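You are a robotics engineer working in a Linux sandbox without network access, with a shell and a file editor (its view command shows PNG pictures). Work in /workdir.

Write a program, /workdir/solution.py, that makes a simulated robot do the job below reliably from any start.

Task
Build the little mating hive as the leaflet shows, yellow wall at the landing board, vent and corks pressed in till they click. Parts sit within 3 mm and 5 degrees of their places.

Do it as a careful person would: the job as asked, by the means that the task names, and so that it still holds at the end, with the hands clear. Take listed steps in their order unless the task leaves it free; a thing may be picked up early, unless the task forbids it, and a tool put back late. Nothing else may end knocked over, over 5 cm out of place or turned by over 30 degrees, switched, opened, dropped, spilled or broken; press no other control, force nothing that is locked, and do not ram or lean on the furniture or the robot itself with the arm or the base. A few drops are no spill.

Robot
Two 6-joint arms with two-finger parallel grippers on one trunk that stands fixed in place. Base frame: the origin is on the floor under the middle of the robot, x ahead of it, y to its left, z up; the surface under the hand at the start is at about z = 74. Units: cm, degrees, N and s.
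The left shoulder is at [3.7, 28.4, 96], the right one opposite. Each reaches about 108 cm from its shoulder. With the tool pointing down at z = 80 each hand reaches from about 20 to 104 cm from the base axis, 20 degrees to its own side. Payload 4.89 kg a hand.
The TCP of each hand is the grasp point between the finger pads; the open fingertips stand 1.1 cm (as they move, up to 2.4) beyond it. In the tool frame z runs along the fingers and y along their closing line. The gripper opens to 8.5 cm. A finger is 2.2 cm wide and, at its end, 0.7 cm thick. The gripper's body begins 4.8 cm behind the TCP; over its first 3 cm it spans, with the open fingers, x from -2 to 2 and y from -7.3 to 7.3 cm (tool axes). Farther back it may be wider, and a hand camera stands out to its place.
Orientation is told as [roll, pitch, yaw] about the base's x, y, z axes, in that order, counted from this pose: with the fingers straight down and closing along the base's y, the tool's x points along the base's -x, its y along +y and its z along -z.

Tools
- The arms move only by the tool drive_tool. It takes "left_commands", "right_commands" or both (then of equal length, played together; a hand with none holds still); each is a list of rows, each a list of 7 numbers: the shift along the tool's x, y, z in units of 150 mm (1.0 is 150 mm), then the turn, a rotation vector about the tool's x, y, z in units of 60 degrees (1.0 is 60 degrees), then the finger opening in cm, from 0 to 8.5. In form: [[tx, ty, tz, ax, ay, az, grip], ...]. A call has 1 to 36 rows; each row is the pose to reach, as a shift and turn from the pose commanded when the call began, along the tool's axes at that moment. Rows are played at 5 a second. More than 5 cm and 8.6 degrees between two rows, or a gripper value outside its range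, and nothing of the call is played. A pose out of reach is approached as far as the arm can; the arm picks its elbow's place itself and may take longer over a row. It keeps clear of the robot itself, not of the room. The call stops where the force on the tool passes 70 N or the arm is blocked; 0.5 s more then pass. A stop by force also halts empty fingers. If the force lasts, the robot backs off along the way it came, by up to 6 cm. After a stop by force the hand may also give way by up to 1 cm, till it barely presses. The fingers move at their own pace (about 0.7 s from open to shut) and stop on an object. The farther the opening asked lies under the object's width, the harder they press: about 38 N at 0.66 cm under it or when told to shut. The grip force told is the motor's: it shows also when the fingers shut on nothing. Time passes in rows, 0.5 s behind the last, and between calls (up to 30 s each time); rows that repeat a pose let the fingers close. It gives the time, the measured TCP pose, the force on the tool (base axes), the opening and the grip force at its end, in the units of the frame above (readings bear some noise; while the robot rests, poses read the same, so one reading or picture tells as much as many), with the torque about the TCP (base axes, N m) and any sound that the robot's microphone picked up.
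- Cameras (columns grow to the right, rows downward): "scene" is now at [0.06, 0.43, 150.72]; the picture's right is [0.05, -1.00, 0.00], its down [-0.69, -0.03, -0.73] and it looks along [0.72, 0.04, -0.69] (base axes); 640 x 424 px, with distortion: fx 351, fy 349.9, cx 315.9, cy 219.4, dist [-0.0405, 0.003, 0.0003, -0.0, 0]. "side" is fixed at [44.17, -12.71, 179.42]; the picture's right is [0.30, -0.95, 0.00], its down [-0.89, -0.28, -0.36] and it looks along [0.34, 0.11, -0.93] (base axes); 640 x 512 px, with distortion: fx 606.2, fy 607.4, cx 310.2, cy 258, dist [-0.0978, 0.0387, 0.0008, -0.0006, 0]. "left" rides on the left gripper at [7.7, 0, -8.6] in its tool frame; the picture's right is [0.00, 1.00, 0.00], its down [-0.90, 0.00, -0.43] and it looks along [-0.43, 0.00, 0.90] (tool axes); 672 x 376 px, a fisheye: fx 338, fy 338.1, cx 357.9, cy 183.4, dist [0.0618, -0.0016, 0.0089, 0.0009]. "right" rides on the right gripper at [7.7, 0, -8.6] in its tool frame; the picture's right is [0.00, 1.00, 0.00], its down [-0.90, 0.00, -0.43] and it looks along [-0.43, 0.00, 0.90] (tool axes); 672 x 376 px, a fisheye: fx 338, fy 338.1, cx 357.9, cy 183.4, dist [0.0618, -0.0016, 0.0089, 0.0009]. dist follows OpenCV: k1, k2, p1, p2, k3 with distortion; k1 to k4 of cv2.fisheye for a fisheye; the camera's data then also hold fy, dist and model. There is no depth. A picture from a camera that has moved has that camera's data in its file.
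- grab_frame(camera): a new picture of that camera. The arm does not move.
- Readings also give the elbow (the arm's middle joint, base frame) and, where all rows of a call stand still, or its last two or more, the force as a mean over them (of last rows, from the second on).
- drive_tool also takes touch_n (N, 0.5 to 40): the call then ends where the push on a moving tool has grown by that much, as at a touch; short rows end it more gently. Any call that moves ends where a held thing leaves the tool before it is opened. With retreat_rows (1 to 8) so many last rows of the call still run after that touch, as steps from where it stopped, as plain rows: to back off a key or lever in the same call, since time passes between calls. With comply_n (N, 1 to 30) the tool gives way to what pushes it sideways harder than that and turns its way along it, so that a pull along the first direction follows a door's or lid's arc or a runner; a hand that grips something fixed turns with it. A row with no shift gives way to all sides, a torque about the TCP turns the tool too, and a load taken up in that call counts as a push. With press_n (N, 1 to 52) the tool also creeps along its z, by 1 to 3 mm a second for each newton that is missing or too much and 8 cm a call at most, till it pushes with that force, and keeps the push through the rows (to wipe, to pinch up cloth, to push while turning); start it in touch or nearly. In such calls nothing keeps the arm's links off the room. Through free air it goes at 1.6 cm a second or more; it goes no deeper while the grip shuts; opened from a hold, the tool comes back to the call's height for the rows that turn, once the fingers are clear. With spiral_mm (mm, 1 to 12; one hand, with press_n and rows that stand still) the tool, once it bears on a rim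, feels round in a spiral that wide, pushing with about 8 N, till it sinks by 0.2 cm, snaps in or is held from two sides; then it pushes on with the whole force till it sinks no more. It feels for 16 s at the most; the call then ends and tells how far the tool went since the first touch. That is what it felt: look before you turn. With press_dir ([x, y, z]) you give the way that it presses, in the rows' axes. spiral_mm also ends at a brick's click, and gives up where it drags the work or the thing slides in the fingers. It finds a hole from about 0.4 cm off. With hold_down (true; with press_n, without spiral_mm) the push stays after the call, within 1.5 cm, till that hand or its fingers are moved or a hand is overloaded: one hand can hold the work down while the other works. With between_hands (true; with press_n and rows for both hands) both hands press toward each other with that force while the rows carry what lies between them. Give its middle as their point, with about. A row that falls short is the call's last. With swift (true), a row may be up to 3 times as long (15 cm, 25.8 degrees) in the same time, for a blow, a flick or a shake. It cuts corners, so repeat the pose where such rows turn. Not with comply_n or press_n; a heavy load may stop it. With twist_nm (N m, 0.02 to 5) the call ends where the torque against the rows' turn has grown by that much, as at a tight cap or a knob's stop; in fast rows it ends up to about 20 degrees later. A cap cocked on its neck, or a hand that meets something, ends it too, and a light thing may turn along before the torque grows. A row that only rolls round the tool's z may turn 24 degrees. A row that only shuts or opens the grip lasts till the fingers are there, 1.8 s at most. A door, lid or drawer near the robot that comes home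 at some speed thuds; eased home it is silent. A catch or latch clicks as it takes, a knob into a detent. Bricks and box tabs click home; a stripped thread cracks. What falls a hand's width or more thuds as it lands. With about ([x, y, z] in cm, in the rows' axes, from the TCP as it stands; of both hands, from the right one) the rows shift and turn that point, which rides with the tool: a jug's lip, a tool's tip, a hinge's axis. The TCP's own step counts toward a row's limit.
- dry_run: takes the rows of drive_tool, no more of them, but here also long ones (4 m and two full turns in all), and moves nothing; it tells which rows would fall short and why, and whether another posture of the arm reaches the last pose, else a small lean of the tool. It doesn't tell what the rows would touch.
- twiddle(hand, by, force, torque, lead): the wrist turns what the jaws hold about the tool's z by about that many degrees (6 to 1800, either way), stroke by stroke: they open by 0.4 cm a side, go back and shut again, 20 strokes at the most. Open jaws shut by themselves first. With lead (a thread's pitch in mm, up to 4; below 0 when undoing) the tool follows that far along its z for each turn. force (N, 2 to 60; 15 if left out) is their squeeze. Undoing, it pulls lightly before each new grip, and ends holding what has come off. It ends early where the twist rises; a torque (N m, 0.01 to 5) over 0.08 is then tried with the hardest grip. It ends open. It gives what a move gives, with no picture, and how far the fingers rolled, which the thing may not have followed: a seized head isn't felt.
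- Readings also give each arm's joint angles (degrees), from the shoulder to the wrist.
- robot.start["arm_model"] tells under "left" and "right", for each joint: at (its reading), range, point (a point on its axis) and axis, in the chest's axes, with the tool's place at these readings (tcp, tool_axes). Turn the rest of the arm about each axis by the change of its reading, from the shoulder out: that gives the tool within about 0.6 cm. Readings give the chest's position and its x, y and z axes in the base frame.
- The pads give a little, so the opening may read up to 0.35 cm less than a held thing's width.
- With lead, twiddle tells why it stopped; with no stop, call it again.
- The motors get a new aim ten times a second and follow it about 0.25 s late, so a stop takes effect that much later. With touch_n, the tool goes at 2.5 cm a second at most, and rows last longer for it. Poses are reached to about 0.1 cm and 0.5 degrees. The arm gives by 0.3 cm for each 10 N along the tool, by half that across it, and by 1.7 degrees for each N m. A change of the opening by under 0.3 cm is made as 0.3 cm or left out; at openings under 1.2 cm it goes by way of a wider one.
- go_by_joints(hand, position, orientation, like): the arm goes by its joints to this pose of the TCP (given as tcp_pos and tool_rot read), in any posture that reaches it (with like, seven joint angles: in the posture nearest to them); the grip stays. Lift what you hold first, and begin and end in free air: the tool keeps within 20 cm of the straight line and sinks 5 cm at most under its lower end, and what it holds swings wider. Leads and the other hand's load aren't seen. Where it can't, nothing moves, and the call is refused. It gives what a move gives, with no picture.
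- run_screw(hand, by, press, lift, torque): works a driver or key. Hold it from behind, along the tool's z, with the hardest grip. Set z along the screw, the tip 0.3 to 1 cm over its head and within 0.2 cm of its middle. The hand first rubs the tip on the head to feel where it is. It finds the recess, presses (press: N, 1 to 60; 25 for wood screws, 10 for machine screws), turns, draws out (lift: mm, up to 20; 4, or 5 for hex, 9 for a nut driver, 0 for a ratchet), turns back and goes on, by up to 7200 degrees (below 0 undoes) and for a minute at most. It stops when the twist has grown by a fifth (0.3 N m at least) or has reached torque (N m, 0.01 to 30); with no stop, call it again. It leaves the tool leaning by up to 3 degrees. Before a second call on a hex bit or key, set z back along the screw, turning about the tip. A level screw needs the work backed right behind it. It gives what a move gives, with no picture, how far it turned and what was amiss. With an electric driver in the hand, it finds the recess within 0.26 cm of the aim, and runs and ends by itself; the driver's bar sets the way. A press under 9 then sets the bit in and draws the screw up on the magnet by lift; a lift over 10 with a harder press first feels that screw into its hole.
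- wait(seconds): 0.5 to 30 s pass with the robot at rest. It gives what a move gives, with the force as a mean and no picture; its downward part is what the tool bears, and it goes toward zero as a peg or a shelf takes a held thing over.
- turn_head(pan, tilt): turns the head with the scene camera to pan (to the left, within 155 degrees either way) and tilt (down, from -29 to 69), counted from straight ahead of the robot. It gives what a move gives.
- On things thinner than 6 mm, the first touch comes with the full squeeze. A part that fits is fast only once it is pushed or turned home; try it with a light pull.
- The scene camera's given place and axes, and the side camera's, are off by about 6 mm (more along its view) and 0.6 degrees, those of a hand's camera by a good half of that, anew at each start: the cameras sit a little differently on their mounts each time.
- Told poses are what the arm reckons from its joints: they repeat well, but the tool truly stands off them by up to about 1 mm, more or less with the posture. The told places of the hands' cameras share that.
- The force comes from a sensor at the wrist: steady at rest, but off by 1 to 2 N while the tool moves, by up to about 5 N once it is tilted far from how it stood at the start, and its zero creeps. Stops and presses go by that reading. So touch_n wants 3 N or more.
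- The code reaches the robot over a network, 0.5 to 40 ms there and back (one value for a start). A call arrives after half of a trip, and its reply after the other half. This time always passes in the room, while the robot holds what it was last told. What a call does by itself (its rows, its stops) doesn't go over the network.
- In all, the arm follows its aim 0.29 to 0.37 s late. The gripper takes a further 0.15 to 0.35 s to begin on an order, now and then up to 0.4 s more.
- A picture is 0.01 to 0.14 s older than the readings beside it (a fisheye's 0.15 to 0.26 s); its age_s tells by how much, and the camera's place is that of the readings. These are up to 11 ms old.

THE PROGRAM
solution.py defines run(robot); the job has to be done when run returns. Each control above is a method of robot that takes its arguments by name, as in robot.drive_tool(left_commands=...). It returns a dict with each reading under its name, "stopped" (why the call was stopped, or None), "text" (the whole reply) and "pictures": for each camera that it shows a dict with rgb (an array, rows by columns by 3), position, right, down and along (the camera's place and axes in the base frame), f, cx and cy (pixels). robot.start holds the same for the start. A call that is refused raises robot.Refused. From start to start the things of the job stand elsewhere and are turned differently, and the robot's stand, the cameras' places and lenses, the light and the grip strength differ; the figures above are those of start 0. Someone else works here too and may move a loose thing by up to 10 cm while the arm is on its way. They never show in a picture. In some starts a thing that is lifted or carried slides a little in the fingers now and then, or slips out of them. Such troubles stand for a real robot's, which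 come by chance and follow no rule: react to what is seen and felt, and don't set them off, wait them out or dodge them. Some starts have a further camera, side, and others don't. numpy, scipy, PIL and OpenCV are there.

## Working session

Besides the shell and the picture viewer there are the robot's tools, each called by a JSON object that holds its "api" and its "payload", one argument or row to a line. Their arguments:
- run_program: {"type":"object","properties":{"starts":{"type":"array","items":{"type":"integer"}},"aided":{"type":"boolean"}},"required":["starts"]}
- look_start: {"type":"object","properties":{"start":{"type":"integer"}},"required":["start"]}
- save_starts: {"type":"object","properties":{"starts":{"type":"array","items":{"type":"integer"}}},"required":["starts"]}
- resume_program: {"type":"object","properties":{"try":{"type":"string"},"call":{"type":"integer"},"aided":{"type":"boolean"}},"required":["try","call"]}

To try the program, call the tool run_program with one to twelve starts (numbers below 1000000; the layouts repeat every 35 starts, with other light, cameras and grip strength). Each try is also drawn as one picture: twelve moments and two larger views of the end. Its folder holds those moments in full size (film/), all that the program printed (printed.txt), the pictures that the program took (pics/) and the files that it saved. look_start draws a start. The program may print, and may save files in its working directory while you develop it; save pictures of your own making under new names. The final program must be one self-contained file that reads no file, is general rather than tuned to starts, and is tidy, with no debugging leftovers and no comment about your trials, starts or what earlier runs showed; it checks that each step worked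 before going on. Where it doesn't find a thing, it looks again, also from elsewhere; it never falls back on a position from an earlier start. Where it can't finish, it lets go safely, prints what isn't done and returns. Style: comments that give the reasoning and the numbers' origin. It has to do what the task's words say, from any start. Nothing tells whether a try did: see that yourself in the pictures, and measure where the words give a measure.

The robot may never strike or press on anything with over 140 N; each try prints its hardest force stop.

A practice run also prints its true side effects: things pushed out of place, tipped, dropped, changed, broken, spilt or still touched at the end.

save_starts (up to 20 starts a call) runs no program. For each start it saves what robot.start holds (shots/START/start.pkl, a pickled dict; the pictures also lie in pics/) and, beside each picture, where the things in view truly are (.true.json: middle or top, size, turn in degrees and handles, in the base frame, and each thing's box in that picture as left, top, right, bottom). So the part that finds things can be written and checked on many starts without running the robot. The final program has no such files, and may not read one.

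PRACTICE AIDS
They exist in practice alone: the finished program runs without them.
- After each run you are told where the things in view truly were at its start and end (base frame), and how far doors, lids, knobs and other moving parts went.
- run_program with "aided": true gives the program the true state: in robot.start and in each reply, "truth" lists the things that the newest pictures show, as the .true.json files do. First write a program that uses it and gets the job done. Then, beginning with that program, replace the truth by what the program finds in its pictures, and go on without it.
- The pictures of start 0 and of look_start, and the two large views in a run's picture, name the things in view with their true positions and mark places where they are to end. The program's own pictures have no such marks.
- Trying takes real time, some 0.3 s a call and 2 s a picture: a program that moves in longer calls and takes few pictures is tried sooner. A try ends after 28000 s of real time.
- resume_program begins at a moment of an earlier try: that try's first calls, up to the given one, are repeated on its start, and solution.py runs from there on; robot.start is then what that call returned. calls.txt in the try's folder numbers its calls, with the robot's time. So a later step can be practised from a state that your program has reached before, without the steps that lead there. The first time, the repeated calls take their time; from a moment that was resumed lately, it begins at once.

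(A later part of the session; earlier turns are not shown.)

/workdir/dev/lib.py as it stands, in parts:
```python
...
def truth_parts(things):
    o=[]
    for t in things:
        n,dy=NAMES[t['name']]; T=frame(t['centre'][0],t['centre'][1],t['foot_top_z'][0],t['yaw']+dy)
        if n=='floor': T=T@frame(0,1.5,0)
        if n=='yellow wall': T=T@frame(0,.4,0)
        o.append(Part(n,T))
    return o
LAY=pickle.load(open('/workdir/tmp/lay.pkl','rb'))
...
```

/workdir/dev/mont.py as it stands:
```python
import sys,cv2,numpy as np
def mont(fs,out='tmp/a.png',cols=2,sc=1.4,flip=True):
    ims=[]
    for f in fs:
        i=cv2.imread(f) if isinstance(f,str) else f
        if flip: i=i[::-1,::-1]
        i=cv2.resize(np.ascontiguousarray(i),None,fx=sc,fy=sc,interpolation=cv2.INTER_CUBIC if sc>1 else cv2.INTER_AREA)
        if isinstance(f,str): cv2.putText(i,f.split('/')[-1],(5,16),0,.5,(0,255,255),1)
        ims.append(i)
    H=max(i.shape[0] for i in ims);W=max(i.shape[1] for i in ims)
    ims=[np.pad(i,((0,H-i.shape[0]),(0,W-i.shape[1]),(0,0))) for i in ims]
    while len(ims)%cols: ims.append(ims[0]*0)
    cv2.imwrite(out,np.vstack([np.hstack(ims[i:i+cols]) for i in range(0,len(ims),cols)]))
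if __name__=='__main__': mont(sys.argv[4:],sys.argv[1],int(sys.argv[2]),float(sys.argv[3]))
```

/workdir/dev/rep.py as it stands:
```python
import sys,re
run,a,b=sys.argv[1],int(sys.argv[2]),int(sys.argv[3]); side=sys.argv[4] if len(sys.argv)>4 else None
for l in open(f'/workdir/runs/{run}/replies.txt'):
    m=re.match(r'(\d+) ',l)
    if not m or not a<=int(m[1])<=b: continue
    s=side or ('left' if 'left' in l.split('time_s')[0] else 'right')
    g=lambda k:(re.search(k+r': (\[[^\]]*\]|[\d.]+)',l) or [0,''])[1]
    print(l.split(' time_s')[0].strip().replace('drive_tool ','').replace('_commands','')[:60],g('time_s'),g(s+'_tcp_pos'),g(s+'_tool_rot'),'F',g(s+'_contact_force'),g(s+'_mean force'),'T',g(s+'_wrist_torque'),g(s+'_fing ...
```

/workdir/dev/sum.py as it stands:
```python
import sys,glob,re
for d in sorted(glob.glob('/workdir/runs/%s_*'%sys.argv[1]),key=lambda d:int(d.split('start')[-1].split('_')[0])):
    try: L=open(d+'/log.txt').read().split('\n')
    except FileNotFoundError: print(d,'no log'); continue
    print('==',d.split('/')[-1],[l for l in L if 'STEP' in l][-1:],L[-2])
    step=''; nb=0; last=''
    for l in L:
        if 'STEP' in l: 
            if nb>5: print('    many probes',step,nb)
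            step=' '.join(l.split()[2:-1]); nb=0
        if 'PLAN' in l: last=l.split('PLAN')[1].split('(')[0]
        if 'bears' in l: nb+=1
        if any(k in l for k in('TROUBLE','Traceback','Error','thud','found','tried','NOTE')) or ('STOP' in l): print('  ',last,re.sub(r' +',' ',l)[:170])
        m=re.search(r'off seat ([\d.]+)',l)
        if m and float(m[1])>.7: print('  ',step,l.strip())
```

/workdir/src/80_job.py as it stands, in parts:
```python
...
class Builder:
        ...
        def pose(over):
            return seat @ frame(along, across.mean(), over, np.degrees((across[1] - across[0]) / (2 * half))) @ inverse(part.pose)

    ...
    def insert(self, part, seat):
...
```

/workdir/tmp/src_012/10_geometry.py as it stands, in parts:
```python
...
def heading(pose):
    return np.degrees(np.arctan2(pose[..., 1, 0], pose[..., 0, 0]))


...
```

```bash
cd /workdir; ./py dev/sum.py 013; cat dev/lib.py; cat tmp/p1.py
```

```text
== 013_start0 ['522 STEP 15 roof t=1350'] 662 END t=1651
    floor   49 TROUBLE the floor is not where it should be
    floor   55 found floor [ 0. 0. 1. 74.] (array([92.43, 3.3 , 73.95]), np.float64(0.638491417245117), np.float64(1335.7240448767848))
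    vent   82 TROUBLE the right arm did not arrive: None
    cork  471 TROUBLE the right arm did not arrive: None
    cork  505 TROUBLE the left arm did not arrive: None
    roof  558 TROUBLE the floor is not where it should be
    roof  566 found floor [ 0. 0. 1. 74.] None
    roof  583 found floor [ 0. 0. 1. 74.] None
    roof  583 TROUBLE cannot find the floor
    roof  592 found floor [ 0. 0. 1. 74.] None
    roof  609 found floor [ 0. 0. 1. 74.] None
    roof  609 TROUBLE cannot find the floor
    roof  618 found floor [ 0. 0. 1. 74.] None
    roof  635 found floor [ 0. 0. 1. 74.] None
    roof  635 TROUBLE cannot find the floor
    roof  644 found floor [ 0. 0. 1. 74.] None
    roof  661 found floor [ 0. 0. 1. 74.] None
    roof  661 TROUBLE cannot find the floor
== 013_start1 ['494 STEP 15 roof t=1289'] 624 END t=1537
    vent   58 TROUBLE the right arm did not arrive: None
    cork  442 TROUBLE the right arm did not arrive: None
    cork  472 STOP stopped in row 3 (right hand): it sank and bears again, or is held from two sides; the commanded pose is now the measured one
    cork  475 TROUBLE the right arm did not arrive: None
    roof  520 TROUBLE the floor is not where it should be
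    roof  528 found floor [ 0. 0. 1. 74.] None
    roof  545 found floor [ 0. 0. 1. 74.] None
    roof  545 TROUBLE cannot find the floor
    roof  554 found floor [ 0. 0. 1. 74.] None
    roof  571 found floor [ 0. 0. 1. 74.] None
    roof  571 TROUBLE cannot find the floor
    roof  580 found floor [ 0. 0. 1. 74.] None
    roof  597 found floor [ 0. 0. 1. 74.] None
    roof  597 TROUBLE cannot find the floor
    roof  606 found floor [ 0. 0. 1. 74.] None
    roof  623 found floor [ 0. 0. 1. 74.] None
    roof  623 TROUBLE cannot find the floor
== 013_start2 ['217 STEP 5 gate t=674'] 290 END t=809
    floor   48 TROUBLE the floor is not where it should be
    floor   56 found floor [ 0. 0. 1. 74.] (array([75.14, 5.4 , 74.11]), np.float64(0.5984809187501949), np.float64(1840.9273060755997))
    vent   83 TROUBLE the right arm did not arrive: None
    yellow wall  217 TROUBLE no room to move the gate to
    yellow wall  235 TROUBLE no room to move the gate to
    yellow wall  253 TROUBLE no room to move the gate to
    yellow wall  271 TROUBLE no room to move the gate to
    yellow wall  289 TROUBLE no room to move the gate to
== 013_start3 ['483 STEP 5 gate t=1277'] 556 END t=1407
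    vent   26 TROUBLE the vent is not where it should be
    vent   35 tried vent [88.17 7. 75. ] 0.2 59.58
    vent   35 found vent [ 0. 0. 1. 74.] (array([69.08, 24.19, 74.12]), np.float64(0.7374732750329764), np.float64(331.4942371273229))
    end wall   97 STOP stopped in row 4 (right hand): the held thing left the tool; the commanded pose is now the measured one
    end wall   97 TROUBLE the part slipped out of the right hand
    end wall  103 tried end wall [81.61 6.46 75.6 ] 0.16 11.63
    end wall  103 tried end wall [ 90.54 -19.91 74.5 ] 0.25 107.06
    end wall  103 found end wall [ 0. 0. 1. 74.] (array([102.55, -19.73, 74.07]), np.float64(0.5489362063587), np.float64(263.489379052176))
    end wall  190 TROUBLE the end wall does not go in
    end wall  307 TROUBLE the end wall does not go in
    end wall  422 SOUND ['heard: thud']
    end wall  422 STOP stopped in row 7 (right hand): the held thing left the tool; the commanded pose is now the measured one
    end wall  422 TROUBLE the part slipped out of the right hand
    end wall  431 tried end wall [81.74 2.82 75.6 ] 0.45 82.13
    end wall  431 tried end wall [102.4 -19.62 74.07] 0.03 14.14
    end wall  431 found end wall [ 0. 0. 1. 74.] None
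    many probes 2 end wall 122
    yellow wall  483 TROUBLE no room to move the gate to
    yellow wall  501 TROUBLE no room to move the gate to
    yellow wall  519 TROUBLE no room to move the gate to
    yellow wall  537 TROUBLE no room to move the gate to
    yellow wall  555 TROUBLE no room to move the gate to
== 013_start4 [' 78 STEP 0 vent t=430'] 189 END t=600
    feeder   27 TROUBLE the feeder is not where it should be
    feeder   35 found feeder [ 0. 0. 1. 74.] (array([62.93, 17.61, 74.11]), np.float64(0.5243931519337683), np.float64(448.0939483274051))
    vent   85 SOUND ['heard: thud']
    vent   85 STOP stopped in row 8 (left hand): the held thing left the tool; the commanded pose is now the measured one
    vent   85 TROUBLE the part slipped out of the left hand
    vent   93 tried vent [67.54 19.91 75. ] 0.2 60.5
    vent   93 found vent [ 0. 0. 1. 74.] None
    vent  110 tried vent [67.54 19.91 75. ] 0.18 95.21
    vent  110 found vent [ 0. 0. 1. 74.] None
    vent  110 TROUBLE cannot find the vent
    vent  119 tried vent [67.54 19.91 75. ] 0.14 41.77
    vent  119 found vent [ 0. 0. 1. 74.] None
    vent  136 tried vent [67.54 19.91 75. ] 0.19 98.61
    vent  136 found vent [ 0. 0. 1. 74.] None
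    vent  136 TROUBLE cannot find the vent
    vent  145 tried vent [67.54 19.91 75. ] 0.2 59.11
    vent  145 found vent [ 0. 0. 1. 74.] None
    vent  162 tried vent [67.54 19.91 75. ] 0.19 96.54
    vent  162 found vent [ 0. 0. 1. 74.] None
    vent  162 TROUBLE cannot find the vent
    vent  171 tried vent [67.54 19.91 75. ] 0.15 44.75
    vent  171 found vent [ 0. 0. 1. 74.] None
    vent  188 tried vent [67.54 19.91 75. ] 0.18 93.36
    vent  188 found vent [ 0. 0. 1. 74.] None
    vent  188 TROUBLE cannot find the vent
== 013_start5 [' 60 STEP 0 vent t=350']  96 END t=419
    vent   73 TROUBLE the right arm did not arrive: None
    vent   74 TROUBLE the right arm did not arrive: None
    vent   84 TROUBLE the right arm did not arrive: None
    vent   85 TROUBLE the right arm did not arrive: None
    vent   95 TROUBLE the right arm did not arrive: None
== 013_start6 ['443 STEP 14 cork t=1162'] 462 END t=1210
    cork  457 TROUBLE the left arm did not arrive: None
    cork  458 TROUBLE the left arm did not arrive: None
    cork  459 TROUBLE the left arm did not arrive: None
    cork  460 TROUBLE the left arm did not arrive: None
    cork  461 TROUBLE the left arm did not arrive: None
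== 013_start7 ['432 STEP 15 roof t=1131'] 564 END t=1399
    roof  458 TROUBLE the floor is not where it should be
    roof  467 found floor [ 0. 0. 1. 74.] None
    roof  485 found floor [ 0. 0. 1. 74.] None
    roof  485 TROUBLE cannot find the floor
    roof  493 found floor [ 0. 0. 1. 74.] None
    roof  511 found floor [ 0. 0. 1. 74.] None
    roof  511 TROUBLE cannot find the floor
    roof  519 found floor [ 0. 0. 1. 74.] None
    roof  537 found floor [ 0. 0. 1. 74.] None
    roof  537 TROUBLE cannot find the floor
    roof  545 found floor [ 0. 0. 1. 74.] None
    roof  563 found floor [ 0. 0. 1. 74.] None
    roof  563 TROUBLE cannot find the floor
== 013_start8 [' 56 STEP 0 vent t=365'] 129 END t=603
    floor   33 TROUBLE the floor is not where it should be
    floor   42 found floor [ 0. 0. 1. 74.] (array([75.04, 7.32, 74.21]), np.float64(0.5274184546626061), np.float64(1689.3213102843272))
    floor   56 TROUBLE no room to move the vent to
    floor   74 TROUBLE no room to move the vent to
    floor   92 TROUBLE no room to move the vent to
    floor  110 TROUBLE no room to move the vent to
    floor  128 TROUBLE no room to move the vent to
== 013_start9 ['464 STEP 15 roof t=1272'] 600 END t=1557
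    many probes 12 crown board 10
    roof  494 TROUBLE the floor is not where it should be
    roof  503 found floor [ 0. 0. 1. 74.] None
    roof  521 found floor [ 0. 0. 1. 74.] None
    roof  521 TROUBLE cannot find the floor
    roof  529 found floor [ 0. 0. 1. 74.] None
    roof  547 found floor [ 0. 0. 1. 74.] None
    roof  547 TROUBLE cannot find the floor
    roof  555 found floor [ 0. 0. 1. 74.] None
    roof  573 found floor [ 0. 0. 1. 74.] None
    roof  573 TROUBLE cannot find the floor
    roof  581 found floor [ 0. 0. 1. 74.] None
    roof  599 found floor [ 0. 0. 1. 74.] None
    roof  599 TROUBLE cannot find the floor
== 013_start10 [' 75 STEP 0 vent t=428']  93 END t=463
    vent   88 TROUBLE the left arm did not arrive: None
    vent   89 TROUBLE the left arm did not arrive: None
    vent   90 TROUBLE the left arm did not arrive: None
    vent   91 TROUBLE the left arm did not arrive: None
    vent   92 TROUBLE the left arm did not arrive: None
== 013_start11 ['485 STEP 14 cork t=1282'] 522 END t=1365
    vent   56 STOP stopped in row 3 (left hand): it sank and bears again, or is held from two sides; the commanded pose is now the measured one
    many probes 3 white wall 12
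    gate  192 STOP stopped in row 1 (left hand): the held thing left the tool; the commanded pose is now the measured one
    excluder  270 STOP stopped in row 5 (right hand): the held thing left the tool; the commanded pose is now the measured one
    excluder  270 TROUBLE the part slipped out of the right hand
    excluder  278 tried excluder [66.91 5.92 75.7 ] 0.28 26.71
    excluder  278 tried excluder [ 75.77 -32.4 74.7 ] 0.47 244.99
    excluder  278 found excluder [ 0. 0. 1. 74.] None
    many probes 7 excluder 7
    frame  381 STOP stopped in row 7 (right hand): the held thing left the tool; the commanded pose is now the measured one
    frame  381 TROUBLE the part slipped out of the right hand
    frame  389 tried frame [72.54 5.89 76.8 ] 0.25 31.55
    frame  389 tried frame [ 86.93 -33.95 75.8 ] 0.46 245.36
    frame  389 found frame [ 0. 0. 1. 74.] None
    cork  499 TROUBLE the right arm did not arrive: None
    cork  500 TROUBLE the right arm did not arrive: None
    cork  510 TROUBLE the right arm did not arrive: None
    cork  511 TROUBLE the right arm did not arrive: None
    cork  521 TROUBLE the right arm did not arrive: None
import sys,glob,json,pickle,time
sys.path.insert(0,'/workdir/dev')
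for _f in sorted(glob.glob('/workdir/src/*.py')): exec(compile(open(_f).read(),_f,'exec'),globals())
from mont import mont
np.set_printoptions(suppress=True,linewidth=200,precision=2)
class FakeArm:
    def __init__(s,side): s.side=side; s.mount=np.zeros(6)
def survey_views(run):
    log=pickle.load(open(f'/workdir/runs/{run}/log.pkl','rb')); fs=sorted(glob.glob(f'/workdir/runs/{run}/pics/*.png')); fs=[f for f in fs if '/000_' not in f]
    arms={s:FakeArm(s) for s in('left','right')}; V=[]
    for (side,p,pose,gap,truth),f in zip(log,fs):
        a=arms[side]; a.pose=pose; a.gap=gap; p['rgb']=cv2.imread(f)[:,:,::-1].copy(); V.append(View(a,p))
    return V,arms
NAMES={'hive floor':('floor',0),'yellow front wall':('yellow wall',0),'white long wall':('white wall',0),'end wall':('end wall',90),'comb frame':('frame',90),'queen excluder':('excluder',90),'feeder tub':('feeder',90),'entrance gate':('gate',0),'crown board':('crown board',0),'hive roof':('roof',0),'vent insert':('vent',0),'cork stopper':('cork',0)}
def truth_parts(things):
    o=[]
    for t in things:
        n,dy=NAMES[t['name']]; T=frame(t['centre'][0],t['centre'][1],t['foot_top_z'][0],t['yaw']+dy)
        if n=='floor': T=T@frame(0,1.5,0)
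        if n=='yellow wall': T=T@frame(0,.4,0)
        o.append(Part(n,T))
    return o
LAY=pickle.load(open('/workdir/tmp/lay.pkl','rb'))
def overlay(view,parts,z=2,scenery=None,extra=(),crop=False,col=(0,0,255)):
    im=cv2.resize(view.picture['rgb'][:,:,::-1],None,fx=z,fy=z,interpolation=cv2.INTER_CUBIC); U=[]
    for p in parts:
        e,w=visible_edges(view,p,scenery(view,p) if scenery else view.hand())
        for u in view.project(carry(p.seen_from(view),e[:,0])) if len(e) else []:
            cv2.circle(im,tuple(np.round(((u+.5)*z-.5)*8).astype(int)),6,col,-1,cv2.LINE_AA,3); U.append(u)
    for T,bx in extra:
        for u in view.project(carry(T,Shape(bx).edges[:,0])): cv2.circle(im,tuple(np.round(((u+.5)*z-.5)*8).astype(int).clip(-99999,99999)),5,(0,255,0),-1,cv2.LINE_AA,3)
    if crop and U:
        U=np.array(U); a=np.maximum((U.min(0)-15)*z,0).astype(int); b=((U.max(0)+15)*z).astype(int); im=im[a[1]:b[1],a[0]:b[0]]
    return im
LOG=[]
def bench_for(s):
    import os
    if os.path.exists(f'/workdir/tmp/bench{s}.pkl'): return pickle.load(open(f'/workdir/tmp/bench{s}.pkl','rb'))
    B=Bench(); B.parts=truth_parts(LAY[s]); g=B.named('gate')[0].pose[:2,3]-[65.2,-9]
    for p in B.parts:
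        if p.name in RACKS: B.racks[p]=solids(p.pose,RACKS[p.name])
    c=np.stack(np.meshgrid(*(np.arange(a,b,CELL) for a,b in zip(*AREA))),-1)
    B.margins=np.clip(np.minimum(c[...,0]-56.9-g[0],54+g[1]-c[...,1]),0,None)
    B.foreign=solids(np.eye(4),[box(100+g[0],112,-1+g[1],35+g[1],74,102),box(99+g[0],112,-70+g[1],-35+g[1],74,102)])
    rng=np.random.default_rng(s)
    while 1:
        p=Part('cork',frame(rng.uniform(61,72)+g[0],rng.uniform(-20,35)+g[1],74))
        if clearance(p.solids(),B.standing(),5)>4: B.parts.append(p); return B
_t=open('/workdir/dev/trace.py').read(); exec(_t[:_t.index('_run=run')],globals())
def TRACE(*a): pass
def loadv(f):
    B,view,part,before=_load(f); view.image=cv2.GaussianBlur(view.picture['rgb'].astype(np.float32),(0,0),0.6); return B,view,part,before
from lib import *
for s in map(int,sys.argv[1:]):
    B=bench_for(s); t=time.time()
    r=next(building_sites(B),None)
    print(s,'%.1fs'%(time.time()-t),r and (r[0][:2,3],round(heading(r[0])),[p.name for p in r[1]],round(r[2],1)))
```

```bash
cd /workdir; ./py dev/rep.py 013_start5 68 76; grep -E '^(72|73) ' runs/013_start5/replies.txt | cut -c1-1800; ./py dev/rep.py 013_start10 84 90;  grep -E '^(88) ' runs/013_start10/replies.txt | cut -c1-1800
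```

```text
68 grab_frame {'camera': 'right'} taken    F   T    
69 {'right': 2} 157.7 [74.31, 6.53, 80.6] [-0.1, 0.1, 30.3] F [0.2, 0.0, 0.4]  T [0.01, 0.03, 0.02] 1.56 37.6 , tilt: [0.6, 43.2]
70 {'right': 17, 'touch_n': 3} 160.7 [74.29, 6.49, 78.49] [-0.1, 0.1, 30.3] F [0.4, 0.1, 0.9]  T [0.02, 0.05, 0.02] 1.56 36.2 stopped in row 13 (right hand): the force on the tool changed by as much as was asked; the commanded pose now lies on the row's line, as far along as 
71 {'right': 12, 'press_n': 50, 'press_dir': [-0.00201295654 163.8 [74.35, 6.53, 78.33] [-0.1, -0.1, 29.8] F [-13.8, -8.4, 50.3] [-10.62, -6.54, 39.89] T [-0.26, 0.43, 0.04] 1.61 36.5 heard: snap
72 {'right': 1} 166.1 [74.35, 6.52, 78.32] [-0.1, -0.1, 29.7] F [0.3, 0.0, 0.6] [0.32, 0.32, 0.73] T [0.03, 0.04, 0.02] 3.04 0.1 , tilt: [0.6, 43.2]
73 {'right': 5} 167.7 [74.33, 6.55, 80.71] [-0.1, -0.1, 29.7] F [0.4, -0.1, -0.1] [0.22, 0.15, 0.13] T [0.02, 0.03, -0.01] 3.04 0.2 , tilt: [0.6, 43.2]
74 {'right': 30} 174.4 [38.27, -54.1, 105.49] [-0.1, 0.4, 0.3] F [0.5, 0.2, 0.5] [-0.1, -0.36, 0.54] T [0.0, 0.07, -0.01] 3.04 0.1 , tilt: [0.6, 43.2]
75 {'left': 15} 178.2 [64.41, 21.98, 108.0] [-0.1, -4.9, 0.2] F [0.4, -0.1, 0.4] [0.77, -0.43, 0.34] T [0.02, 0.04, -0.01] 8.53 0.1 , tilt: [0.6, 43.2]
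76 grab_frame {'camera': 'left'} taken    F   T    
72 drive_tool {'right_commands': 1} time_s: 166.1 | left_tcp_pos: [38.02, 54.01, 108.0] | left_tool_rot: [0.1, 0.0, 0.0] | left_contact_force: [0.1, 1.1, 0.4] | left_mean force: [0.18, 0.89, 0.3] | left_wrist_torque: [-0.17, 0.03, 0.01] | left_finger_gap: 4.21 | left_grasp_force: 0.1 | left_joint angles: [-43.6, -24.5, 0.0, 118.2, 93.7, 90.1, -43.6] | left_elbow: [-6.31, 29.3, 134.71] | right_tcp_pos: [74.35, 6.52, 78.32] | right_tool_rot: [-0.1, -0.1, 29.7] | right_contact_force: [0.3, 0.0, 0.6] | right_mean force: [0.32, 0.32, 0.73] | right_wrist_torque: [0.03, 0.04, 0.02] | right_finger_gap: 3.04 | right_grasp_force: 0.1 | right_joint angles: [26.2, 59.3, 0.0, 53.4, 112.9, 90.1, -3.5] | right_elbow: [38.49, -25.19, 117.69] | right joints allow a turn about the tool's z of: [170.0, -170.0] | chest position: [0.01, 0.01, 96.0] | chest axes: [[1.0, 0.0, 0.0], [0.0, 1.0, 0.0], [0.0, 0.0, 1.0]] | head pan, tilt: [0.6, 43.2]
73 drive_tool {'right_commands': 5} time_s: 167.7 | left_tcp_pos: [38.02, 54.01, 108.0] | left_tool_rot: [0.1, 0.0, 0.0] | left_contact_force: [0.2, 0.8, -0.4] | left_mean force: [0.47, 0.92, -0.16] | left_wrist_torque: [-0.13, 0.04, 0.0] | left_finger_gap: 4.21 | left_grasp_force: 0.1 | left_joint angles: [-43.6, -24.5, 0.0, 118.2, 93.7, 90.1, -43.6] | left_elbow: [-6.31, 29.3, 134.71] | right_tcp_pos: [74.33, 6.55, 80.71] | right_tool_rot: [-0.1, -0.1, 29.7] | right_contact_force: [0.4, -0.1, -0.1] | right_mean force: [0.22, 0.15, 0.13] | right_wrist_torque: [0.02, 0.03, -0.01] | right_finger_gap: 3.04 | right_grasp_force: 0.2 | right_joint angles: [26.2, 57.8, 0.0, 52.6, 110.6, 90.1, -3.5] | right_elbow: [37.99, -25.5, 118.59] | right joints allow a turn about the tool's z of: [170.0, -170.0] | chest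 position: [0.01, 0.01, 96.0] | chest axes: [[1.0, 0.0, 0.0], [0.0, 1.0, 0.0], [0.0, 0.0, 1.0]] | head pan, tilt: [0.6, 43.2]
84 {'left': 2} 194.9 [78.15, 6.62, 80.6] [-0.1, 0.2, -30.1] F [0.2, -0.5, -0.6]  T [0.09, 0.02, 0.0] 1.55 48.9 , tilt: [3.6, 41.2]
85 {'left': 17, 'touch_n': 3} 198.0 [78.21, 6.6, 78.5] [-0.1, 0.2, -30.1] F [-0.4, 0.0, 1.0]  T [0.0, -0.08, 0.01] 1.55 48.7 stopped in row 13 (left hand): the force on the tool changed by as much as was asked; the commanded pose now lies on the row's line, as far along as t
86 {'left': 12, 'press_n': 50, 'press_dir': [-0.001300379704 201.1 [78.27, 6.56, 78.35] [0.1, 0.0, -30.2] F [-14.9, 6.2, 49.9] [-12.12, 4.85, 40.2] T [0.16, 0.39, -0.01] 1.55 49.7 heard: snap
87 {'left': 1} 203.4 [78.32, 6.57, 78.34] [0.0, 0.1, -30.2] F [-0.4, -0.2, 0.0] [-0.46, -0.17, 0.04] T [0.04, -0.06, 0.01] 3.04 0.0 , tilt: [3.6, 41.2]
88 {'left': 5} 205.1 [78.21, 6.62, 80.73] [0.0, 0.1, -30.2] F [-0.5, 0.1, -0.4] [-0.4, 0.13, -0.21] T [-0.02, -0.06, -0.01] 3.04 0.0 , tilt: [3.6, 41.2]
89 {'left': 16} 209.0 [64.39, 22.2, 105.37] [-0.4, -4.9, -0.1] F [0.0, 0.0, 0.0] [-0.44, 0.58, -0.29] T [0.0, 0.0, 0.0] 8.53 0.1 , tilt: [3.6, 41.2]
90 {'left': 1} 209.8 [64.4, 22.18, 105.35] [-0.4, -4.9, -0.1] F [-0.1, -0.1, 0.0] [0.01, 0.03, -0.03] T [0.02, -0.01, 0.0] 8.53 0.1 , tilt: [3.6, 41.2]
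88 drive_tool {'left_commands': 5} time_s: 205.1 | left_tcp_pos: [78.21, 6.62, 80.73] | left_tool_rot: [0.0, 0.1, -30.2] | left_contact_force: [-0.5, 0.1, -0.4] | left_mean force: [-0.4, 0.13, -0.21] | left_wrist_torque: [-0.02, -0.06, -0.01] | left_finger_gap: 3.04 | left_grasp_force: 0.0 | left_joint angles: [16.5, 52.9, 0.0, 62.4, 115.1, 90.0, -13.7] | left_elbow: [38.29, 31.71, 121.6] | right_tcp_pos: [37.98, -53.94, 107.97] | right_tool_rot: [-0.1, -0.1, 0.1] | right_contact_force: [0.2, -0.2, 0.5] | right_mean force: [0.16, -0.31, 0.48] | right_wrist_torque: [0.05, 0.01, -0.02] | right_finger_gap: 4.2 | right_grasp_force: 0.0 | right_joint angles: [-43.6, -24.7, 0.0, 118.3, 93.8, 90.0, -43.7] | right_elbow: [-6.41, -29.2, 134.59] | left joints allow a turn about the tool's z of: [160.0, -180.0] | chest position: [-0.01, 0.01, 95.99] | chest axes: [[1.0, 0.0, 0.0], [0.0, 1.0, 0.0], [0.0, 0.0, 1.0]] | head pan, tilt: [3.6, 41.2]
```

```bash
cd /workdir; awk '$1>=86 && $1<=135' runs/013_start3/log.txt | cut -c1-220 | head -50; ./py dev/rep.py 013_start3 92 98 right; ./py dev/rep.py 013_start3 415 423 right; ./py dev/rep.py 013_start4 80 86 left;  ./py dev/rep.py 013_start11 266 271 right;  ./py dev/rep.py 013_start11 377 382 right; ./py dev/rep.py 013_start11 190 193 left
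```

```text
 87    bears 0.1 [ 0.26 -0.31  2.96 -4.    3.    1.  ] -0.35 0.0 [0. 0.]
 90   sight#90 floor  sup 0.70 hits 529 [ 0.   -0.01 -0.02  0.08  0.03  0.01] TRUE-est [0.11 0.08 0.02] yaw 0.1 tilt 0 (est 0.1) z [74.0, 87.8]
 90   sight#90 end wall  sup 0.69 hits 50 [ 0.18  0.02  0.01 -0.01  0.01 -0.14] TRUE-est [-0.19 -0.14 -0.01] yaw 0.2 tilt 0 (est 0.0) z [75.6, 85.2]
 90    off seat 0.51
 90 STEP 2 end wall t=447
 90 PLAN end wall (90.58 -19.97 74.50 y-180.0) right grip [ 0.63 -0.    9.03] tilt -15 drop 0 cost 2.0
 92   sight#92 end wall  sup 0.67 hits 65 [ 0.05 -0.06  0.03  0.   -0.01 -0.09] TRUE-est [-0.06 -0.01 -0.03] yaw 0.0 tilt 0 (est 0.0) z [74.5, 84.1]
 97    STOP stopped in row 4 (right hand): the held thing left the tool; the commanded pose is now the measured one
 97    TROUBLE the part slipped out of the right hand
103    tried end wall [81.61  6.46 75.6 ] 0.16 11.63
103    tried end wall [ 90.54 -19.91  74.5 ] 0.25 107.06
103    found end wall [ 0.  0.  1. 74.] (array([102.55, -19.73,  74.07]), np.float64(0.5489362063587), np.float64(263.489379052176))
103 PLAN end wall (102.55 -19.73 74.07 y179.5) right grip [ 3.21 -0.    9.05] tilt -30 drop 0 cost 3.4
105   sight#105 end wall  sup 0.55 hits 80 [ 0.13 -0.15  0.06  0.05  0.01  1.53] TRUE-est [0.12 0.02 0.17] yaw -0.0 tilt 90 (est 0.0) z [74.0, 84.1]
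111   sight#111 end wall held sup 0.70 hits 56 [-0.02  0.07  0.03  0.08  0.07  0.05] TRUE-est [ 0.18 -0.04  0.09] yaw 0.1 tilt 90 (est 0.1) z [89.3, 99.4]
111    slipped 0.81 [0.16 0.07 0.36 0.08 0.14 0.05] turned 0.82 [0.17 0.07 0.37 0.08 0.23 0.05]
111   sight#111 floor  sup 0.78 hits 451 [-0.    0.07 -0.07  0.03  0.07 -0.08] TRUE-est [0.11 0.01 0.07] yaw 0.1 tilt 0 (est 0.1) z [74.0, 87.8]
122    touched 2.56
123    bears 2.41 [ -3.02  -0.9    4.21  -1.96 -18.    -4.  ] 2.13 0.0 [0. 0.]
124    bears 2.41 [ -2.99  -4.03   4.58   4.04 -15.99 -14.  ] 1.86 0.0 [0.  0.1]
125    bears 2.41 [-2.31  1.69  4.11 -6.99 -5.02  7.  ] 1.25 0.0 [ 0.  -0.1]
126    bears 2.41 [ -2.21   1.66   4.75 -10.98  -9.03  13.  ] 1.21 0.0 [ 0.  -0.2]
127    bears 2.41 [ -2.68  -1.4    4.33  -8.97 -13.02  -2.  ] 1.7 0.0 [0. 0.]
128    bears 2.41 [ -2.07  -4.77   4.32   3.02  -8.99 -16.  ] 1.27 0.0 [0.  0.2]
129    bears 2.41 [ -2.48  -5.74   5.5  -18.94 -23.05 -17.  ] 1.64 0.0 [0.  0.3]
130    bears 2.41 [ -2.79  -4.03   5.25  -0.98 -10.   -13.  ] 1.33 0.0 [0.  0.1]
131    bears 2.41 [-2.39  1.35  4.28  1.02 -9.    0.  ] 1.42 0.0 [ 0.  -0.1]
132    bears 2.41 [-0.45  2.64  3.77  1.02 -8.    5.  ] 0.63 0.0 [ 0.  -0.3]
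133    bears 2.41 [  0.24  -1.33   2.89  -1.95 -20.    -5.  ] 1.22 0.0 [ 0.  -0.1]
134    bears 2.41 [ -0.05  -2.3    3.52   6.01  -3.99 -19.  ] 0.25 0.0 [0.  0.1]
135    bears 2.41 [ -0.58  -0.87   3.56   5.01  -4.99 -18.  ] 0.57 0.0 [-0.1  0. ]
92 grab_frame {'camera': 'right'} taken    F   T    
93 {'right': 2} 229.9 [89.87, -19.93, 88.53] [0.1, -15.1, 0.0] F [0.2, -0.7, 0.3]  T [0.1, 0.05, 0.02] 2.96 0.0 , tilt: [2.9, 42.0]
94 {'right': 12, 'touch_n': 4} 233.1 [89.88, -19.94, 83.53] [0.1, -15.1, -0.1] F [-0.3, -1.0, 0.4]  T [0.16, 0.0, 0.02] 2.96 0.1 , tilt: [2.9, 42.0]
95 {'right': 1} 234.4 [89.88, -19.94, 83.53] [0.1, -15.1, 0.0] F [0.0, -0.6, 0.8] [-0.07, -0.72, 0.7] T [0.08, 0.04, 0.01] 0.99 37.9 , tilt: [2.9, 42.0]
96 {'right': 4} 235.9 [89.96, -19.94, 86.81] [0.1, -15.1, -0.1] F [0.1, -0.6, -0.6] [0.03, -0.53, -0.67] T [0.08, 0.01, -0.01] 0.99 37.4 , tilt: [2.9, 42.0]
97 {'right': 18} 237.4 [89.86, -19.9, 98.38] [0.1, -15.1, -0.1] F [0.2, -0.6, -0.4]  T [0.1, 0.04, -0.02] 0.0 30.5 stopped in row 4 (right hand): the held thing left the tool; the commanded pose is now the measured one
98 {'right': 12} 240.5 [68.91, -19.92, 108.14] [-0.2, -5.2, 0.1] F [0.7, -0.3, 0.1] [-0.33, -0.42, -0.25] T [0.05, 0.1, -0.02] 8.51 0.0 , tilt: [2.9, 42.0]
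415 {'right': 6} 869.9 [81.61, -0.53, 87.15] [0.1, -29.8, 88.9] F [2.6, 1.1, 4.8] [2.26, 1.29, 4.71] T [-0.09, -0.1, 0.11] 0.99 38.2 , tilt: [2.9, 42.0]
416 {'right': 6} 871.8 [81.5, -0.6, 87.14] [-0.1, -29.6, 88.2] F [2.4, 0.4, 4.7] [2.72, 0.53, 4.53] T [-0.02, -0.21, 0.0] 0.99 37.8 , tilt: [2.9, 42.0]
417 {'right': 6} 873.7 [81.51, -0.6, 87.15] [0.0, -29.6, 88.9] F [-1.3, -2.2, 3.0] [-1.45, -2.27, 3.23] T [0.09, -0.16, -0.14] 0.99 37.3 , tilt: [2.9, 42.0]
418 {'right': 6} 875.7 [81.54, -0.6, 87.15] [0.1, -29.7, 88.3] F [-1.0, -2.0, 5.2] [-1.34, -2.09, 4.67] T [0.03, -0.06, -0.1] 0.99 37.6 , tilt: [2.9, 42.0]
419 {'right': 6} 877.6 [81.55, -0.58, 87.15] [0.0, -29.6, 89.2] F [-0.8, -1.6, 3.1] [-1.21, -1.66, 3.09] T [0.03, -0.11, -0.14] 0.99 37.5 , tilt: [2.9, 42.0]
420 {'right': 6} 879.5 [81.68, -0.58, 87.13] [0.2, -29.6, 89.2] F [-3.1, -1.2, 3.5] [-3.2, -1.14, 3.3] T [0.03, -0.09, -0.12] 0.99 37.8 , tilt: [2.9, 42.0]
421 {'right': 6} 881.5 [81.68, -0.57, 87.13] [0.2, -29.6, 89.3] F [-1.1, -2.5, 3.1] [-1.21, -2.47, 3.18] T [0.05, -0.1, -0.07] 0.99 37.9 , tilt: [2.9, 42.0]
422 {'right': 8} 883.3 [81.63, -0.5, 98.32] [0.1, -29.7, 89.3] F [-0.2, -1.4, -0.2]  T [0.19, -0.09, -0.07] 0.0 30.9 heard: thud | stopped in row 7 (right hand): the held thing left the tool; the commanded pose is now the measured one
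423 {'right': 24} 888.9 [38.07, -54.04, 108.06] [0.1, 0.0, 0.1] F [-0.2, -0.1, -0.3] [-0.81, -0.73, -0.06] T [0.0, -0.03, -0.01] 0.0 31.0 , tilt: [2.9, 42.0]
80 grab_frame {'camera': 'left'} taken    F   T    
81 {'left': 2} 193.8 [70.17, -2.49, 82.44] [-0.1, 0.0, -30.1] F [-0.7, 0.3, 0.1]  T [-0.06, -0.09, 0.02] 3.8 0.1 , tilt: [8.4, 42.4]
82 {'left': 12, 'touch_n': 4} 196.9 [70.19, -2.49, 77.41] [-0.1, 0.0, -30.1] F [-0.2, 0.2, 0.4]  T [-0.03, -0.04, 0.03] 3.8 0.0 , tilt: [8.4, 42.4]
83 {'left': 1} 198.4 [70.19, -2.48, 77.41] [-0.1, 0.0, -30.1] F [-0.2, 0.3, 0.5] [-0.24, 0.36, 0.5] T [-0.06, -0.05, 0.03] 1.55 37.2 , tilt: [8.4, 42.4]
84 {'left': 4} 199.9 [70.21, -2.5, 80.43] [-0.1, 0.0, -30.1] F [-0.5, -0.2, 0.0] [-0.4, -0.06, 0.21] T [0.02, -0.08, 0.01] 1.55 36.8 , tilt: [8.4, 42.4]
85 {'left': 16} 202.1 [68.74, 8.81, 87.64] [0.0, -0.4, -60.3] F [0.1, -0.1, -0.4]  T [0.01, -0.01, 0.01] 0.0 28.3 heard: thud | stopped in row 8 (left hand): the held thing left the tool; the commanded pose is now the measured one
86 {'left': 18} 206.4 [47.18, 8.83, 108.09] [0.2, -5.0, 0.1] F [0.0, 0.7, 0.2] [-0.51, 0.91, 0.05] T [-0.09, -0.02, 0.0] 8.51 0.0 , tilt: [8.4, 42.4]
266 grab_frame {'camera': 'right'} taken    F   T    
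267 {'right': 2} 558.2 [75.74, -32.44, 90.49] [0.1, -0.1, 89.9] F [0.2, 0.1, 0.0]  T [-0.03, 0.02, 0.0] 2.81 0.2 , tilt: [3.7, 42.2]
268 {'right': 12, 'touch_n': 4} 561.4 [75.75, -32.43, 85.47] [0.1, -0.1, 89.9] F [-0.2, 0.2, 0.2]  T [-0.04, -0.06, 0.0] 2.81 0.1 , tilt: [3.7, 42.2]
269 {'right': 1} 562.6 [75.75, -32.43, 85.46] [0.1, -0.1, 89.9] F [-0.1, 0.2, 0.4] [-0.05, 0.14, 0.21] T [-0.03, -0.02, 0.01] 0.6 40.9 , tilt: [3.7, 42.2]
270 {'right': 7} 564.1 [75.71, -32.43, 94.52] [0.0, -0.1, 89.9] F [-0.1, 0.0, -0.4]  T [0.0, -0.03, -0.02] 0.0 33.9 stopped in row 5 (right hand): the held thing left the tool; the commanded pose is now the measured one
271 {'right': 20} 568.9 [54.16, -32.42, 108.11] [-0.1, -4.9, -0.1] F [0.5, 0.2, 0.1] [-0.02, 0.13, -0.39] T [-0.04, 0.05, 0.0] 8.53 0.0 , tilt: [3.7, 42.2]
377 grab_frame {'camera': 'right'} taken    F   T    
378 {'right': 2} 770.5 [86.91, -33.89, 90.62] [-0.1, 0.0, 0.2] F [-0.2, 0.0, -0.5]  T [-0.01, -0.03, -0.01] 2.56 0.0 , tilt: [3.7, 42.2]
379 {'right': 12, 'touch_n': 4} 773.6 [86.86, -33.88, 85.67] [-0.1, 0.0, 0.2] F [-0.3, -0.1, -0.5]  T [0.0, -0.06, 0.0] 2.56 0.1 , tilt: [3.7, 42.2]
380 {'right': 1} 775.1 [86.86, -33.88, 85.68] [-0.1, 0.0, 0.2] F [-0.3, 0.0, -0.4] [-0.2, -0.14, -0.35] T [-0.02, -0.07, -0.01] 1.72 42.6 , tilt: [3.7, 42.2]
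381 {'right': 7} 776.8 [86.84, -33.89, 94.43] [-0.1, 0.0, 0.2] F [0.3, -0.1, -0.2] [-0.2, 0.01, -0.14] T [-0.01, 0.02, -0.02] 0.0 34.1 stopped in row 7 (right hand): the held thing left the tool; the commanded pose is now the measured one
382 {'right': 13} 780.1 [65.25, -33.93, 108.05] [-0.1, -4.9, 0.2] F [0.0, 0.7, -0.8] [-0.79, 0.16, -0.98] T [-0.1, -0.03, -0.01] 8.53 0.0 , tilt: [3.7, 42.2]
190 {'left': 2} 409.9 [63.5, -8.74, 85.06] [-0.2, -16.8, 0.9] F [-0.6, -0.1, -0.1]  T [0.0, -0.1, 0.02] 7.04 0.1 , tilt: [3.7, 42.2]
191 {'left': 12, 'touch_n': 4} 413.0 [63.5, -8.78, 80.04] [-0.2, -16.8, 0.9] F [-0.8, -0.1, -0.1]  T [0.0, -0.11, 0.02] 7.04 0.0 , tilt: [3.7, 42.2]
192 {'left': 1} 414.6 [63.35, -9.6, 81.05] [-1.7, -17.6, 0.5] F [-0.8, 0.9, 0.0] [-0.84, -4.02, 2.31] T [-0.1, -0.1, -0.02] 0.2 2.5 stopped in row 1 (left hand): the held thing left the tool; the commanded pose is now the measured one
193 {'left': 1} 416.3 [63.47, -9.36, 80.74] [-1.5, -17.3, 0.6] F [-0.7, 0.3, -0.4] [-0.68, 0.04, -0.54] T [-0.04, -0.11, -0.03] 7.08 0.0 , tilt: [3.7, 42.2]
```

```bash
cd /workdir; ls runs/013_start3 | grep -v '^v[0-9]' | head -30; ls runs/013_start3/pics | wc -l; cat dev/mont.py
```

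```text
calls.txt
ck050.pkl
ck065.pkl
ck090.pkl
ck431.pkl
ck457.pkl
ck483.pkl
film
film.png
log.txt
pics
printed.txt
replies.txt
solution.py
views035.pkl
views103.pkl
views431.pkl
210
import sys,cv2,numpy as np
def mont(fs,out='tmp/a.png',cols=2,sc=1.4,flip=True):
    ims=[]
    for f in fs:
        i=cv2.imread(f) if isinstance(f,str) else f
        if flip: i=i[::-1,::-1]
        i=cv2.resize(np.ascontiguousarray(i),None,fx=sc,fy=sc,interpolation=cv2.INTER_CUBIC if sc>1 else cv2.INTER_AREA)
        if isinstance(f,str): cv2.putText(i,f.split('/')[-1],(5,16),0,.5,(0,255,255),1)
        ims.append(i)
    H=max(i.shape[0] for i in ims);W=max(i.shape[1] for i in ims)
    ims=[np.pad(i,((0,H-i.shape[0]),(0,W-i.shape[1]),(0,0))) for i in ims]
    while len(ims)%cols: ims.append(ims[0]*0)
    cv2.imwrite(out,np.vstack([np.hstack(ims[i:i+cols]) for i in range(0,len(ims),cols)]))
if __name__=='__main__': mont(sys.argv[4:],sys.argv[1],int(sys.argv[2]),float(sys.argv[3]))
```

```bash
cd /workdir; nproc; free -g | head -2; cut -c1-200 runs/013_start8/log.txt | head -24; cat > tmp/q.py <<'E'
from lib import *
for s in range(35):
    print(s,' '.join('%s(%.0f,%.0f,%.0f)'%(p.name[:5],*p.pose[:2,3],heading(p.pose)) for p in truth_parts(LAY[s]) if p.name in('floor','vent','cork','feeder','gate','crown board','roof')))
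E
./py tmp/q.py
```

```text
2
               total        used        free      shared  buff/cache   available
Mem:               3           0           3           0           0           3
 18 SITE (71.00 6.50 74.00 y180.0) ['cork'] [array([ 0.15, -0.06,  0.38, -0.1 ,  0.26,  0.07]), array([ 0.21,  0.21,  0.19, -0.1 ,  0.16,  0.03])]
 18 PLAN cork (62.67 5.42 74.00 y-0.0) right grip [0.   0.   3.06] tilt 0 drop 0 cost 0.0
 20   sight#20 cork  sup 0.59 hits 45 [ 0.01 -0.03 -0.02 -0.    0.    0.  ] TRUE-est [-0.08  0.11  0.02] yaw -4.0 tilt 0 (est 0.0) z [74.0, 76.0]
 26   sight#26 cork held sup 0.41 hits 29 [-0.11 -0.01 -0.03 -0.    0.12  0.  ] TRUE-est [-0.03  0.04 -0.05] yaw -4.1 tilt 0 (est 0.1) z [76.9, 78.9]
 26    slipped 0.43 [-0.07 -0.01 -0.11 -0.01  0.15  0.  ] turned 0.47 [-0.22 -0.    0.02 -0.    4.13  0.  ]
 31   sight#31 cork  sup 0.60 hits 46 [ 0.03 -0.02 -0.01 -0.    0.    0.  ] TRUE-est [-0.06  0.05  0.01] yaw -4.1 tilt 0 (est 0.0) z [74.0, 76.0]
 31 PLAN floor (82.16 5.49 74.00 y176.3) right grip [10.47  5.67 13.  ] tilt 0 drop 0 cost 0.1
 33   sight#33 floor  sup 0.05 hits 44 [ 0.44  0.56  0.03 -0.01 -0.   -2.15] TRUE-est [ 6.96 -1.75 -0.03] yaw 2.8 tilt 0 (est 0.0) z [74.0, 87.8]
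 33    TROUBLE the floor is not where it should be
 42    found floor [ 0.  0.  1. 74.] (array([75.04,  7.32, 74.21]), np.float64(0.5274184546626061), np.float64(1689.3213102843272))
 42 SITE (71.00 6.50 74.00 y180.0) [] [array([ 0.15, -0.06,  0.38, -0.1 ,  0.26,  0.07]), array([ 0.21,  0.21,  0.19, -0.1 ,  0.16,  0.03])]
 43 PLAN floor (75.04 7.32 74.21 y176.7) right grip [10.47 -5.67 13.  ] tilt 0 drop 0 cost 0.1
 45   sight#45 floor  sup 0.74 hits 451 [-0.12 -0.24 -0.16 -0.14 -0.07 -0.1 ] TRUE-est [ 0.16  0.15 -0.05] yaw 0.4 tilt 0 (est 0.1) z [74.0, 87.8]
 51   sight#51 floor held sup 0.68 hits 344 [ 0.04 -0.   -0.32 -0.41 -0.67  0.08] TRUE-est [ 0.14  0.09 -0.06] yaw 0.0 tilt 1 (est 0.9) z [76.4, 90.6]
 51    slipped 0.71 [-0.   -0.05 -0.49 -0.53 -0.29 -0.09] turned 0.71 [-0.   -0.05 -0.48 -0.62 -0.33 -0.06]
 56   sight#56 floor  sup 0.76 hits 476 [-0.02 -0.04 -0.03 -0.13 -0.05 -0.05] TRUE-est [0.13 0.07 0.03] yaw -0.0 tilt 0 (est 0.1) z [74.0, 87.8]
 56 STEP 0 vent t=365
 56    TROUBLE no room to move the vent to
 74   sight#74 roof  sup 0.79 hits 1294 [ 0.01  0.01  0.08 -0.04  0.05  0.02] TRUE-est [ 0.06 -0.18 -0.08] yaw -0.0 tilt 0 (est 0.1) z [74.0, 79.8]
 74   sight#74 crown board  sup 0.72 hits 1612 [ 0.03  0.01  0.06 -0.02  0.05 -0.01] TRUE-est [ 0.07 -0.08 -0.06] yaw -0.3 tilt 0 (est 0.1) z [74.0, 76.2]
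 74   sight#74 feeder  sup 0.72 hits 371 [-0.01 -0.02 -0.06 -0.03 -0.03 -0.11] TRUE-est [-0.11  0.15  0.06] yaw 0.3 tilt 0 (est 0.0) z [74.0, 83.4]
 74   sight#74 vent  sup 0.71 hits 491 [-0.01 -0.    0.07 -0.01 -0.01  0.  ] TRUE-est [-0.03  0.11 -0.07] yaw 24.0 tilt 0 (est 0.0) z [74.0, 76.0]
 74   sight#74 cork  sup 0.69 hits 162 [-0.01 -0.   -0.03 -0.    0.   -0.  ] TRUE-est [-0.05  0.05  0.03] yaw -4.1 tilt 0 (est 0.0) z [74.0, 76.0]
 74   sight#74 cork  sup 0.76 hits 172 [-0.02 -0.01  0.02  0.    0.    0.  ] TRUE-est [ -0.52 -49.35  -0.02] yaw -4.0 tilt 0 (est 0.0) z [74.0, 76.0]
0 floor(89,4,-96) feede(65,-38,8) gate(65,-9,-90) crown(81,26,-3) roof(80,43,-2) vent(63,18,139) cork(62,30,-61)
1 floor(86,6,-99) feede(75,-50,-179) gate(65,-9,-90) crown(73,29,-1) roof(81,45,-3) vent(68,-31,-122) cork(65,14,27)
2 floor(82,5,-91) feede(65,7,48) gate(65,-9,-90) crown(87,26,1) roof(84,44,3) vent(94,-5,114) cork(66,20,-124)
3 floor(88,4,-96) feede(86,-49,-126) gate(65,-9,-90) crown(86,27,-2) roof(83,46,-175) vent(66,18,-12) cork(62,35,-60)
4 floor(84,16,-92) feede(66,12,114) gate(65,1,-90) crown(84,37,1) roof(84,53,-5) vent(70,-2,105) cork(67,36,2)
5 floor(85,4,-99) feede(88,-45,2) gate(65,-9,-90) crown(84,27,0) roof(80,45,-1) vent(63,1,-56) cork(62,19,63)
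6 floor(81,19,-92) feede(91,-33,-147) gate(65,6,-90) crown(83,41,-5) roof(81,59,6) vent(64,-11,-137) cork(62,39,-126)
7 floor(85,15,177) feede(64,-25,15) gate(65,1,-90) crown(84,39,1) roof(81,56,-1) vent(68,13,177) cork(66,20,58)
8 floor(82,6,176) feede(70,-46,-12) gate(65,-9,-90) crown(84,25,2) roof(81,43,3) vent(103,-8,-156) cork(63,6,-4)
9 floor(91,14,-89) feede(69,-16,-77) gate(70,1,-90) crown(88,35,0) roof(84,54,-5) vent(69,23,149) cork(72,16,-23)
10 floor(96,6,-89) feede(80,0,96) gate(70,-9,-90) crown(85,26,1) roof(88,44,4) vent(69,34,68) cork(69,8,-116)
11 floor(89,5,-86) feede(65,-21,84) gate(65,-9,-90) crown(86,27,-1) roof(83,44,1) vent(66,39,-144) cork(65,22,101)
12 floor(84,10,95) feede(65,-16,-39) gate(65,-4,-90) crown(83,32,0) roof(71,48,5) vent(64,5,-139) cork(72,1,86)
13 floor(85,24,-94) feede(66,-1,128) gate(65,11,-90) crown(87,49,1) roof(74,65,-1) vent(64,49,76) cork(64,30,-118)
14 floor(84,7,-24) feede(64,-31,-57) gate(65,-9,-90) crown(84,26,2) roof(80,43,2) vent(64,5,24) cork(66,30,145)
15 floor(84,16,-90) feede(66,-19,-26) gate(65,1,-90) crown(82,37,178) roof(81,53,1) vent(67,16,88) cork(96,26,28)
16 floor(91,10,-102) feede(70,-16,-36) gate(70,-4,-90) crown(90,32,-1) roof(88,49,5) vent(70,9,102) cork(75,29,-100)
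17 floor(86,16,-85) feede(69,-20,-105) gate(65,1,-90) crown(78,36,3) roof(78,55,-7) vent(70,24,-147) cork(68,17,-108)
18 floor(84,14,-91) feede(65,-14,-78) gate(65,1,-90) crown(78,36,-6) roof(78,54,-5) vent(67,19,-109) cork(63,13,-116)
19 floor(88,27,-86) feede(70,6,-88) gate(65,11,-90) crown(88,47,-3) roof(84,64,-1) vent(63,30,-109) cork(63,38,-85)
20 floor(80,11,-84) feede(66,-24,70) gate(65,-4,-90) crown(84,32,0) roof(82,47,0) vent(62,27,-179) cork(63,9,-126)
21 floor(85,11,102) feede(65,-23,-46) gate(65,-4,-90) crown(84,32,0) roof(83,48,0) vent(70,-7,103) cork(63,36,91)
22 floor(90,8,-146) feede(70,-24,163) gate(70,-4,-90) crown(91,33,9) roof(80,51,178) vent(70,11,-104) cork(76,-9,163)
23 floor(80,25,72) feede(63,-1,91) gate(65,11,-90) crown(86,47,-1) roof(74,64,-6) vent(65,29,-103) cork(64,45,124)
24 floor(82,7,-85) feede(65,-21,-99) gate(65,-9,-90) crown(84,27,0) roof(82,44,3) vent(67,1,-63) cork(66,20,137)
25 floor(84,16,-87) feede(66,-18,-171) gate(65,1,-90) crown(80,36,0) roof(80,54,3) vent(67,12,-110) cork(68,19,-70)
26 floor(80,14,-6) feede(63,-24,56) gate(65,-4,-90) crown(84,31,4) roof(80,50,173) vent(69,-10,-88) cork(68,27,-165)
27 floor(80,20,-103) feede(66,-20,63) gate(65,6,-90) crown(84,41,1) roof(79,59,-1) vent(63,22,-54) cork(63,45,36)
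28 floor(82,14,-84) feede(68,-29,-75) gate(65,1,-90) crown(84,37,0) roof(81,54,0) vent(67,29,97) cork(63,42,-169)
29 floor(84,6,-90) feede(66,-24,166) gate(65,-9,-90) crown(85,27,-5) roof(80,44,5) vent(66,0,106) cork(98,16,-47)
30 floor(87,19,-80) feede(65,17,45) gate(65,6,-90) crown(82,41,1) roof(78,59,-6) vent(66,31,129) cork(60,40,-23)
31 floor(88,10,-104) feede(67,-28,82) gate(65,-4,-90) crown(83,32,0) roof(83,49,-5) vent(66,34,-56) cork(62,14,114)
32 floor(82,21,-93) feede(67,-23,-65) gate(65,6,-90) crown(83,41,0) roof(80,59,-2) vent(61,34,93) cork(65,41,173)
33 floor(88,13,-86) feede(86,-37,-146) gate(65,1,-90) crown(89,34,2) roof(81,54,-5) vent(66,42,-1) cork(64,26,-85)
34 floor(84,10,-4) feede(67,-20,127) gate(65,-9,-90) crown(85,27,0) roof(82,43,-2) vent(77,-5,-88) cork(66,29,-157)
```

```bash
cd /workdir; ls shots/8 shots/8/pics 2>/dev/null; ./py -c "
import sys; sys.path.insert(0,'dev')
from mont import mont
import glob
mont([glob.glob('shots/8/**/*scene.png',recursive=True)[0],glob.glob('shots/29/**/*scene.png',recursive=True)[0]],'tmp/a.png',1,1.8,False)"
```

```text
shots/8:
pics
start.pkl

shots/8/pics:
000_left.json
000_left.png
000_left.true.json
000_right.json
000_right.png
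000_right.true.json
000_scene.json
000_scene.png
000_scene.true.json
000_side.json
000_side.png
000_side.true.json
```

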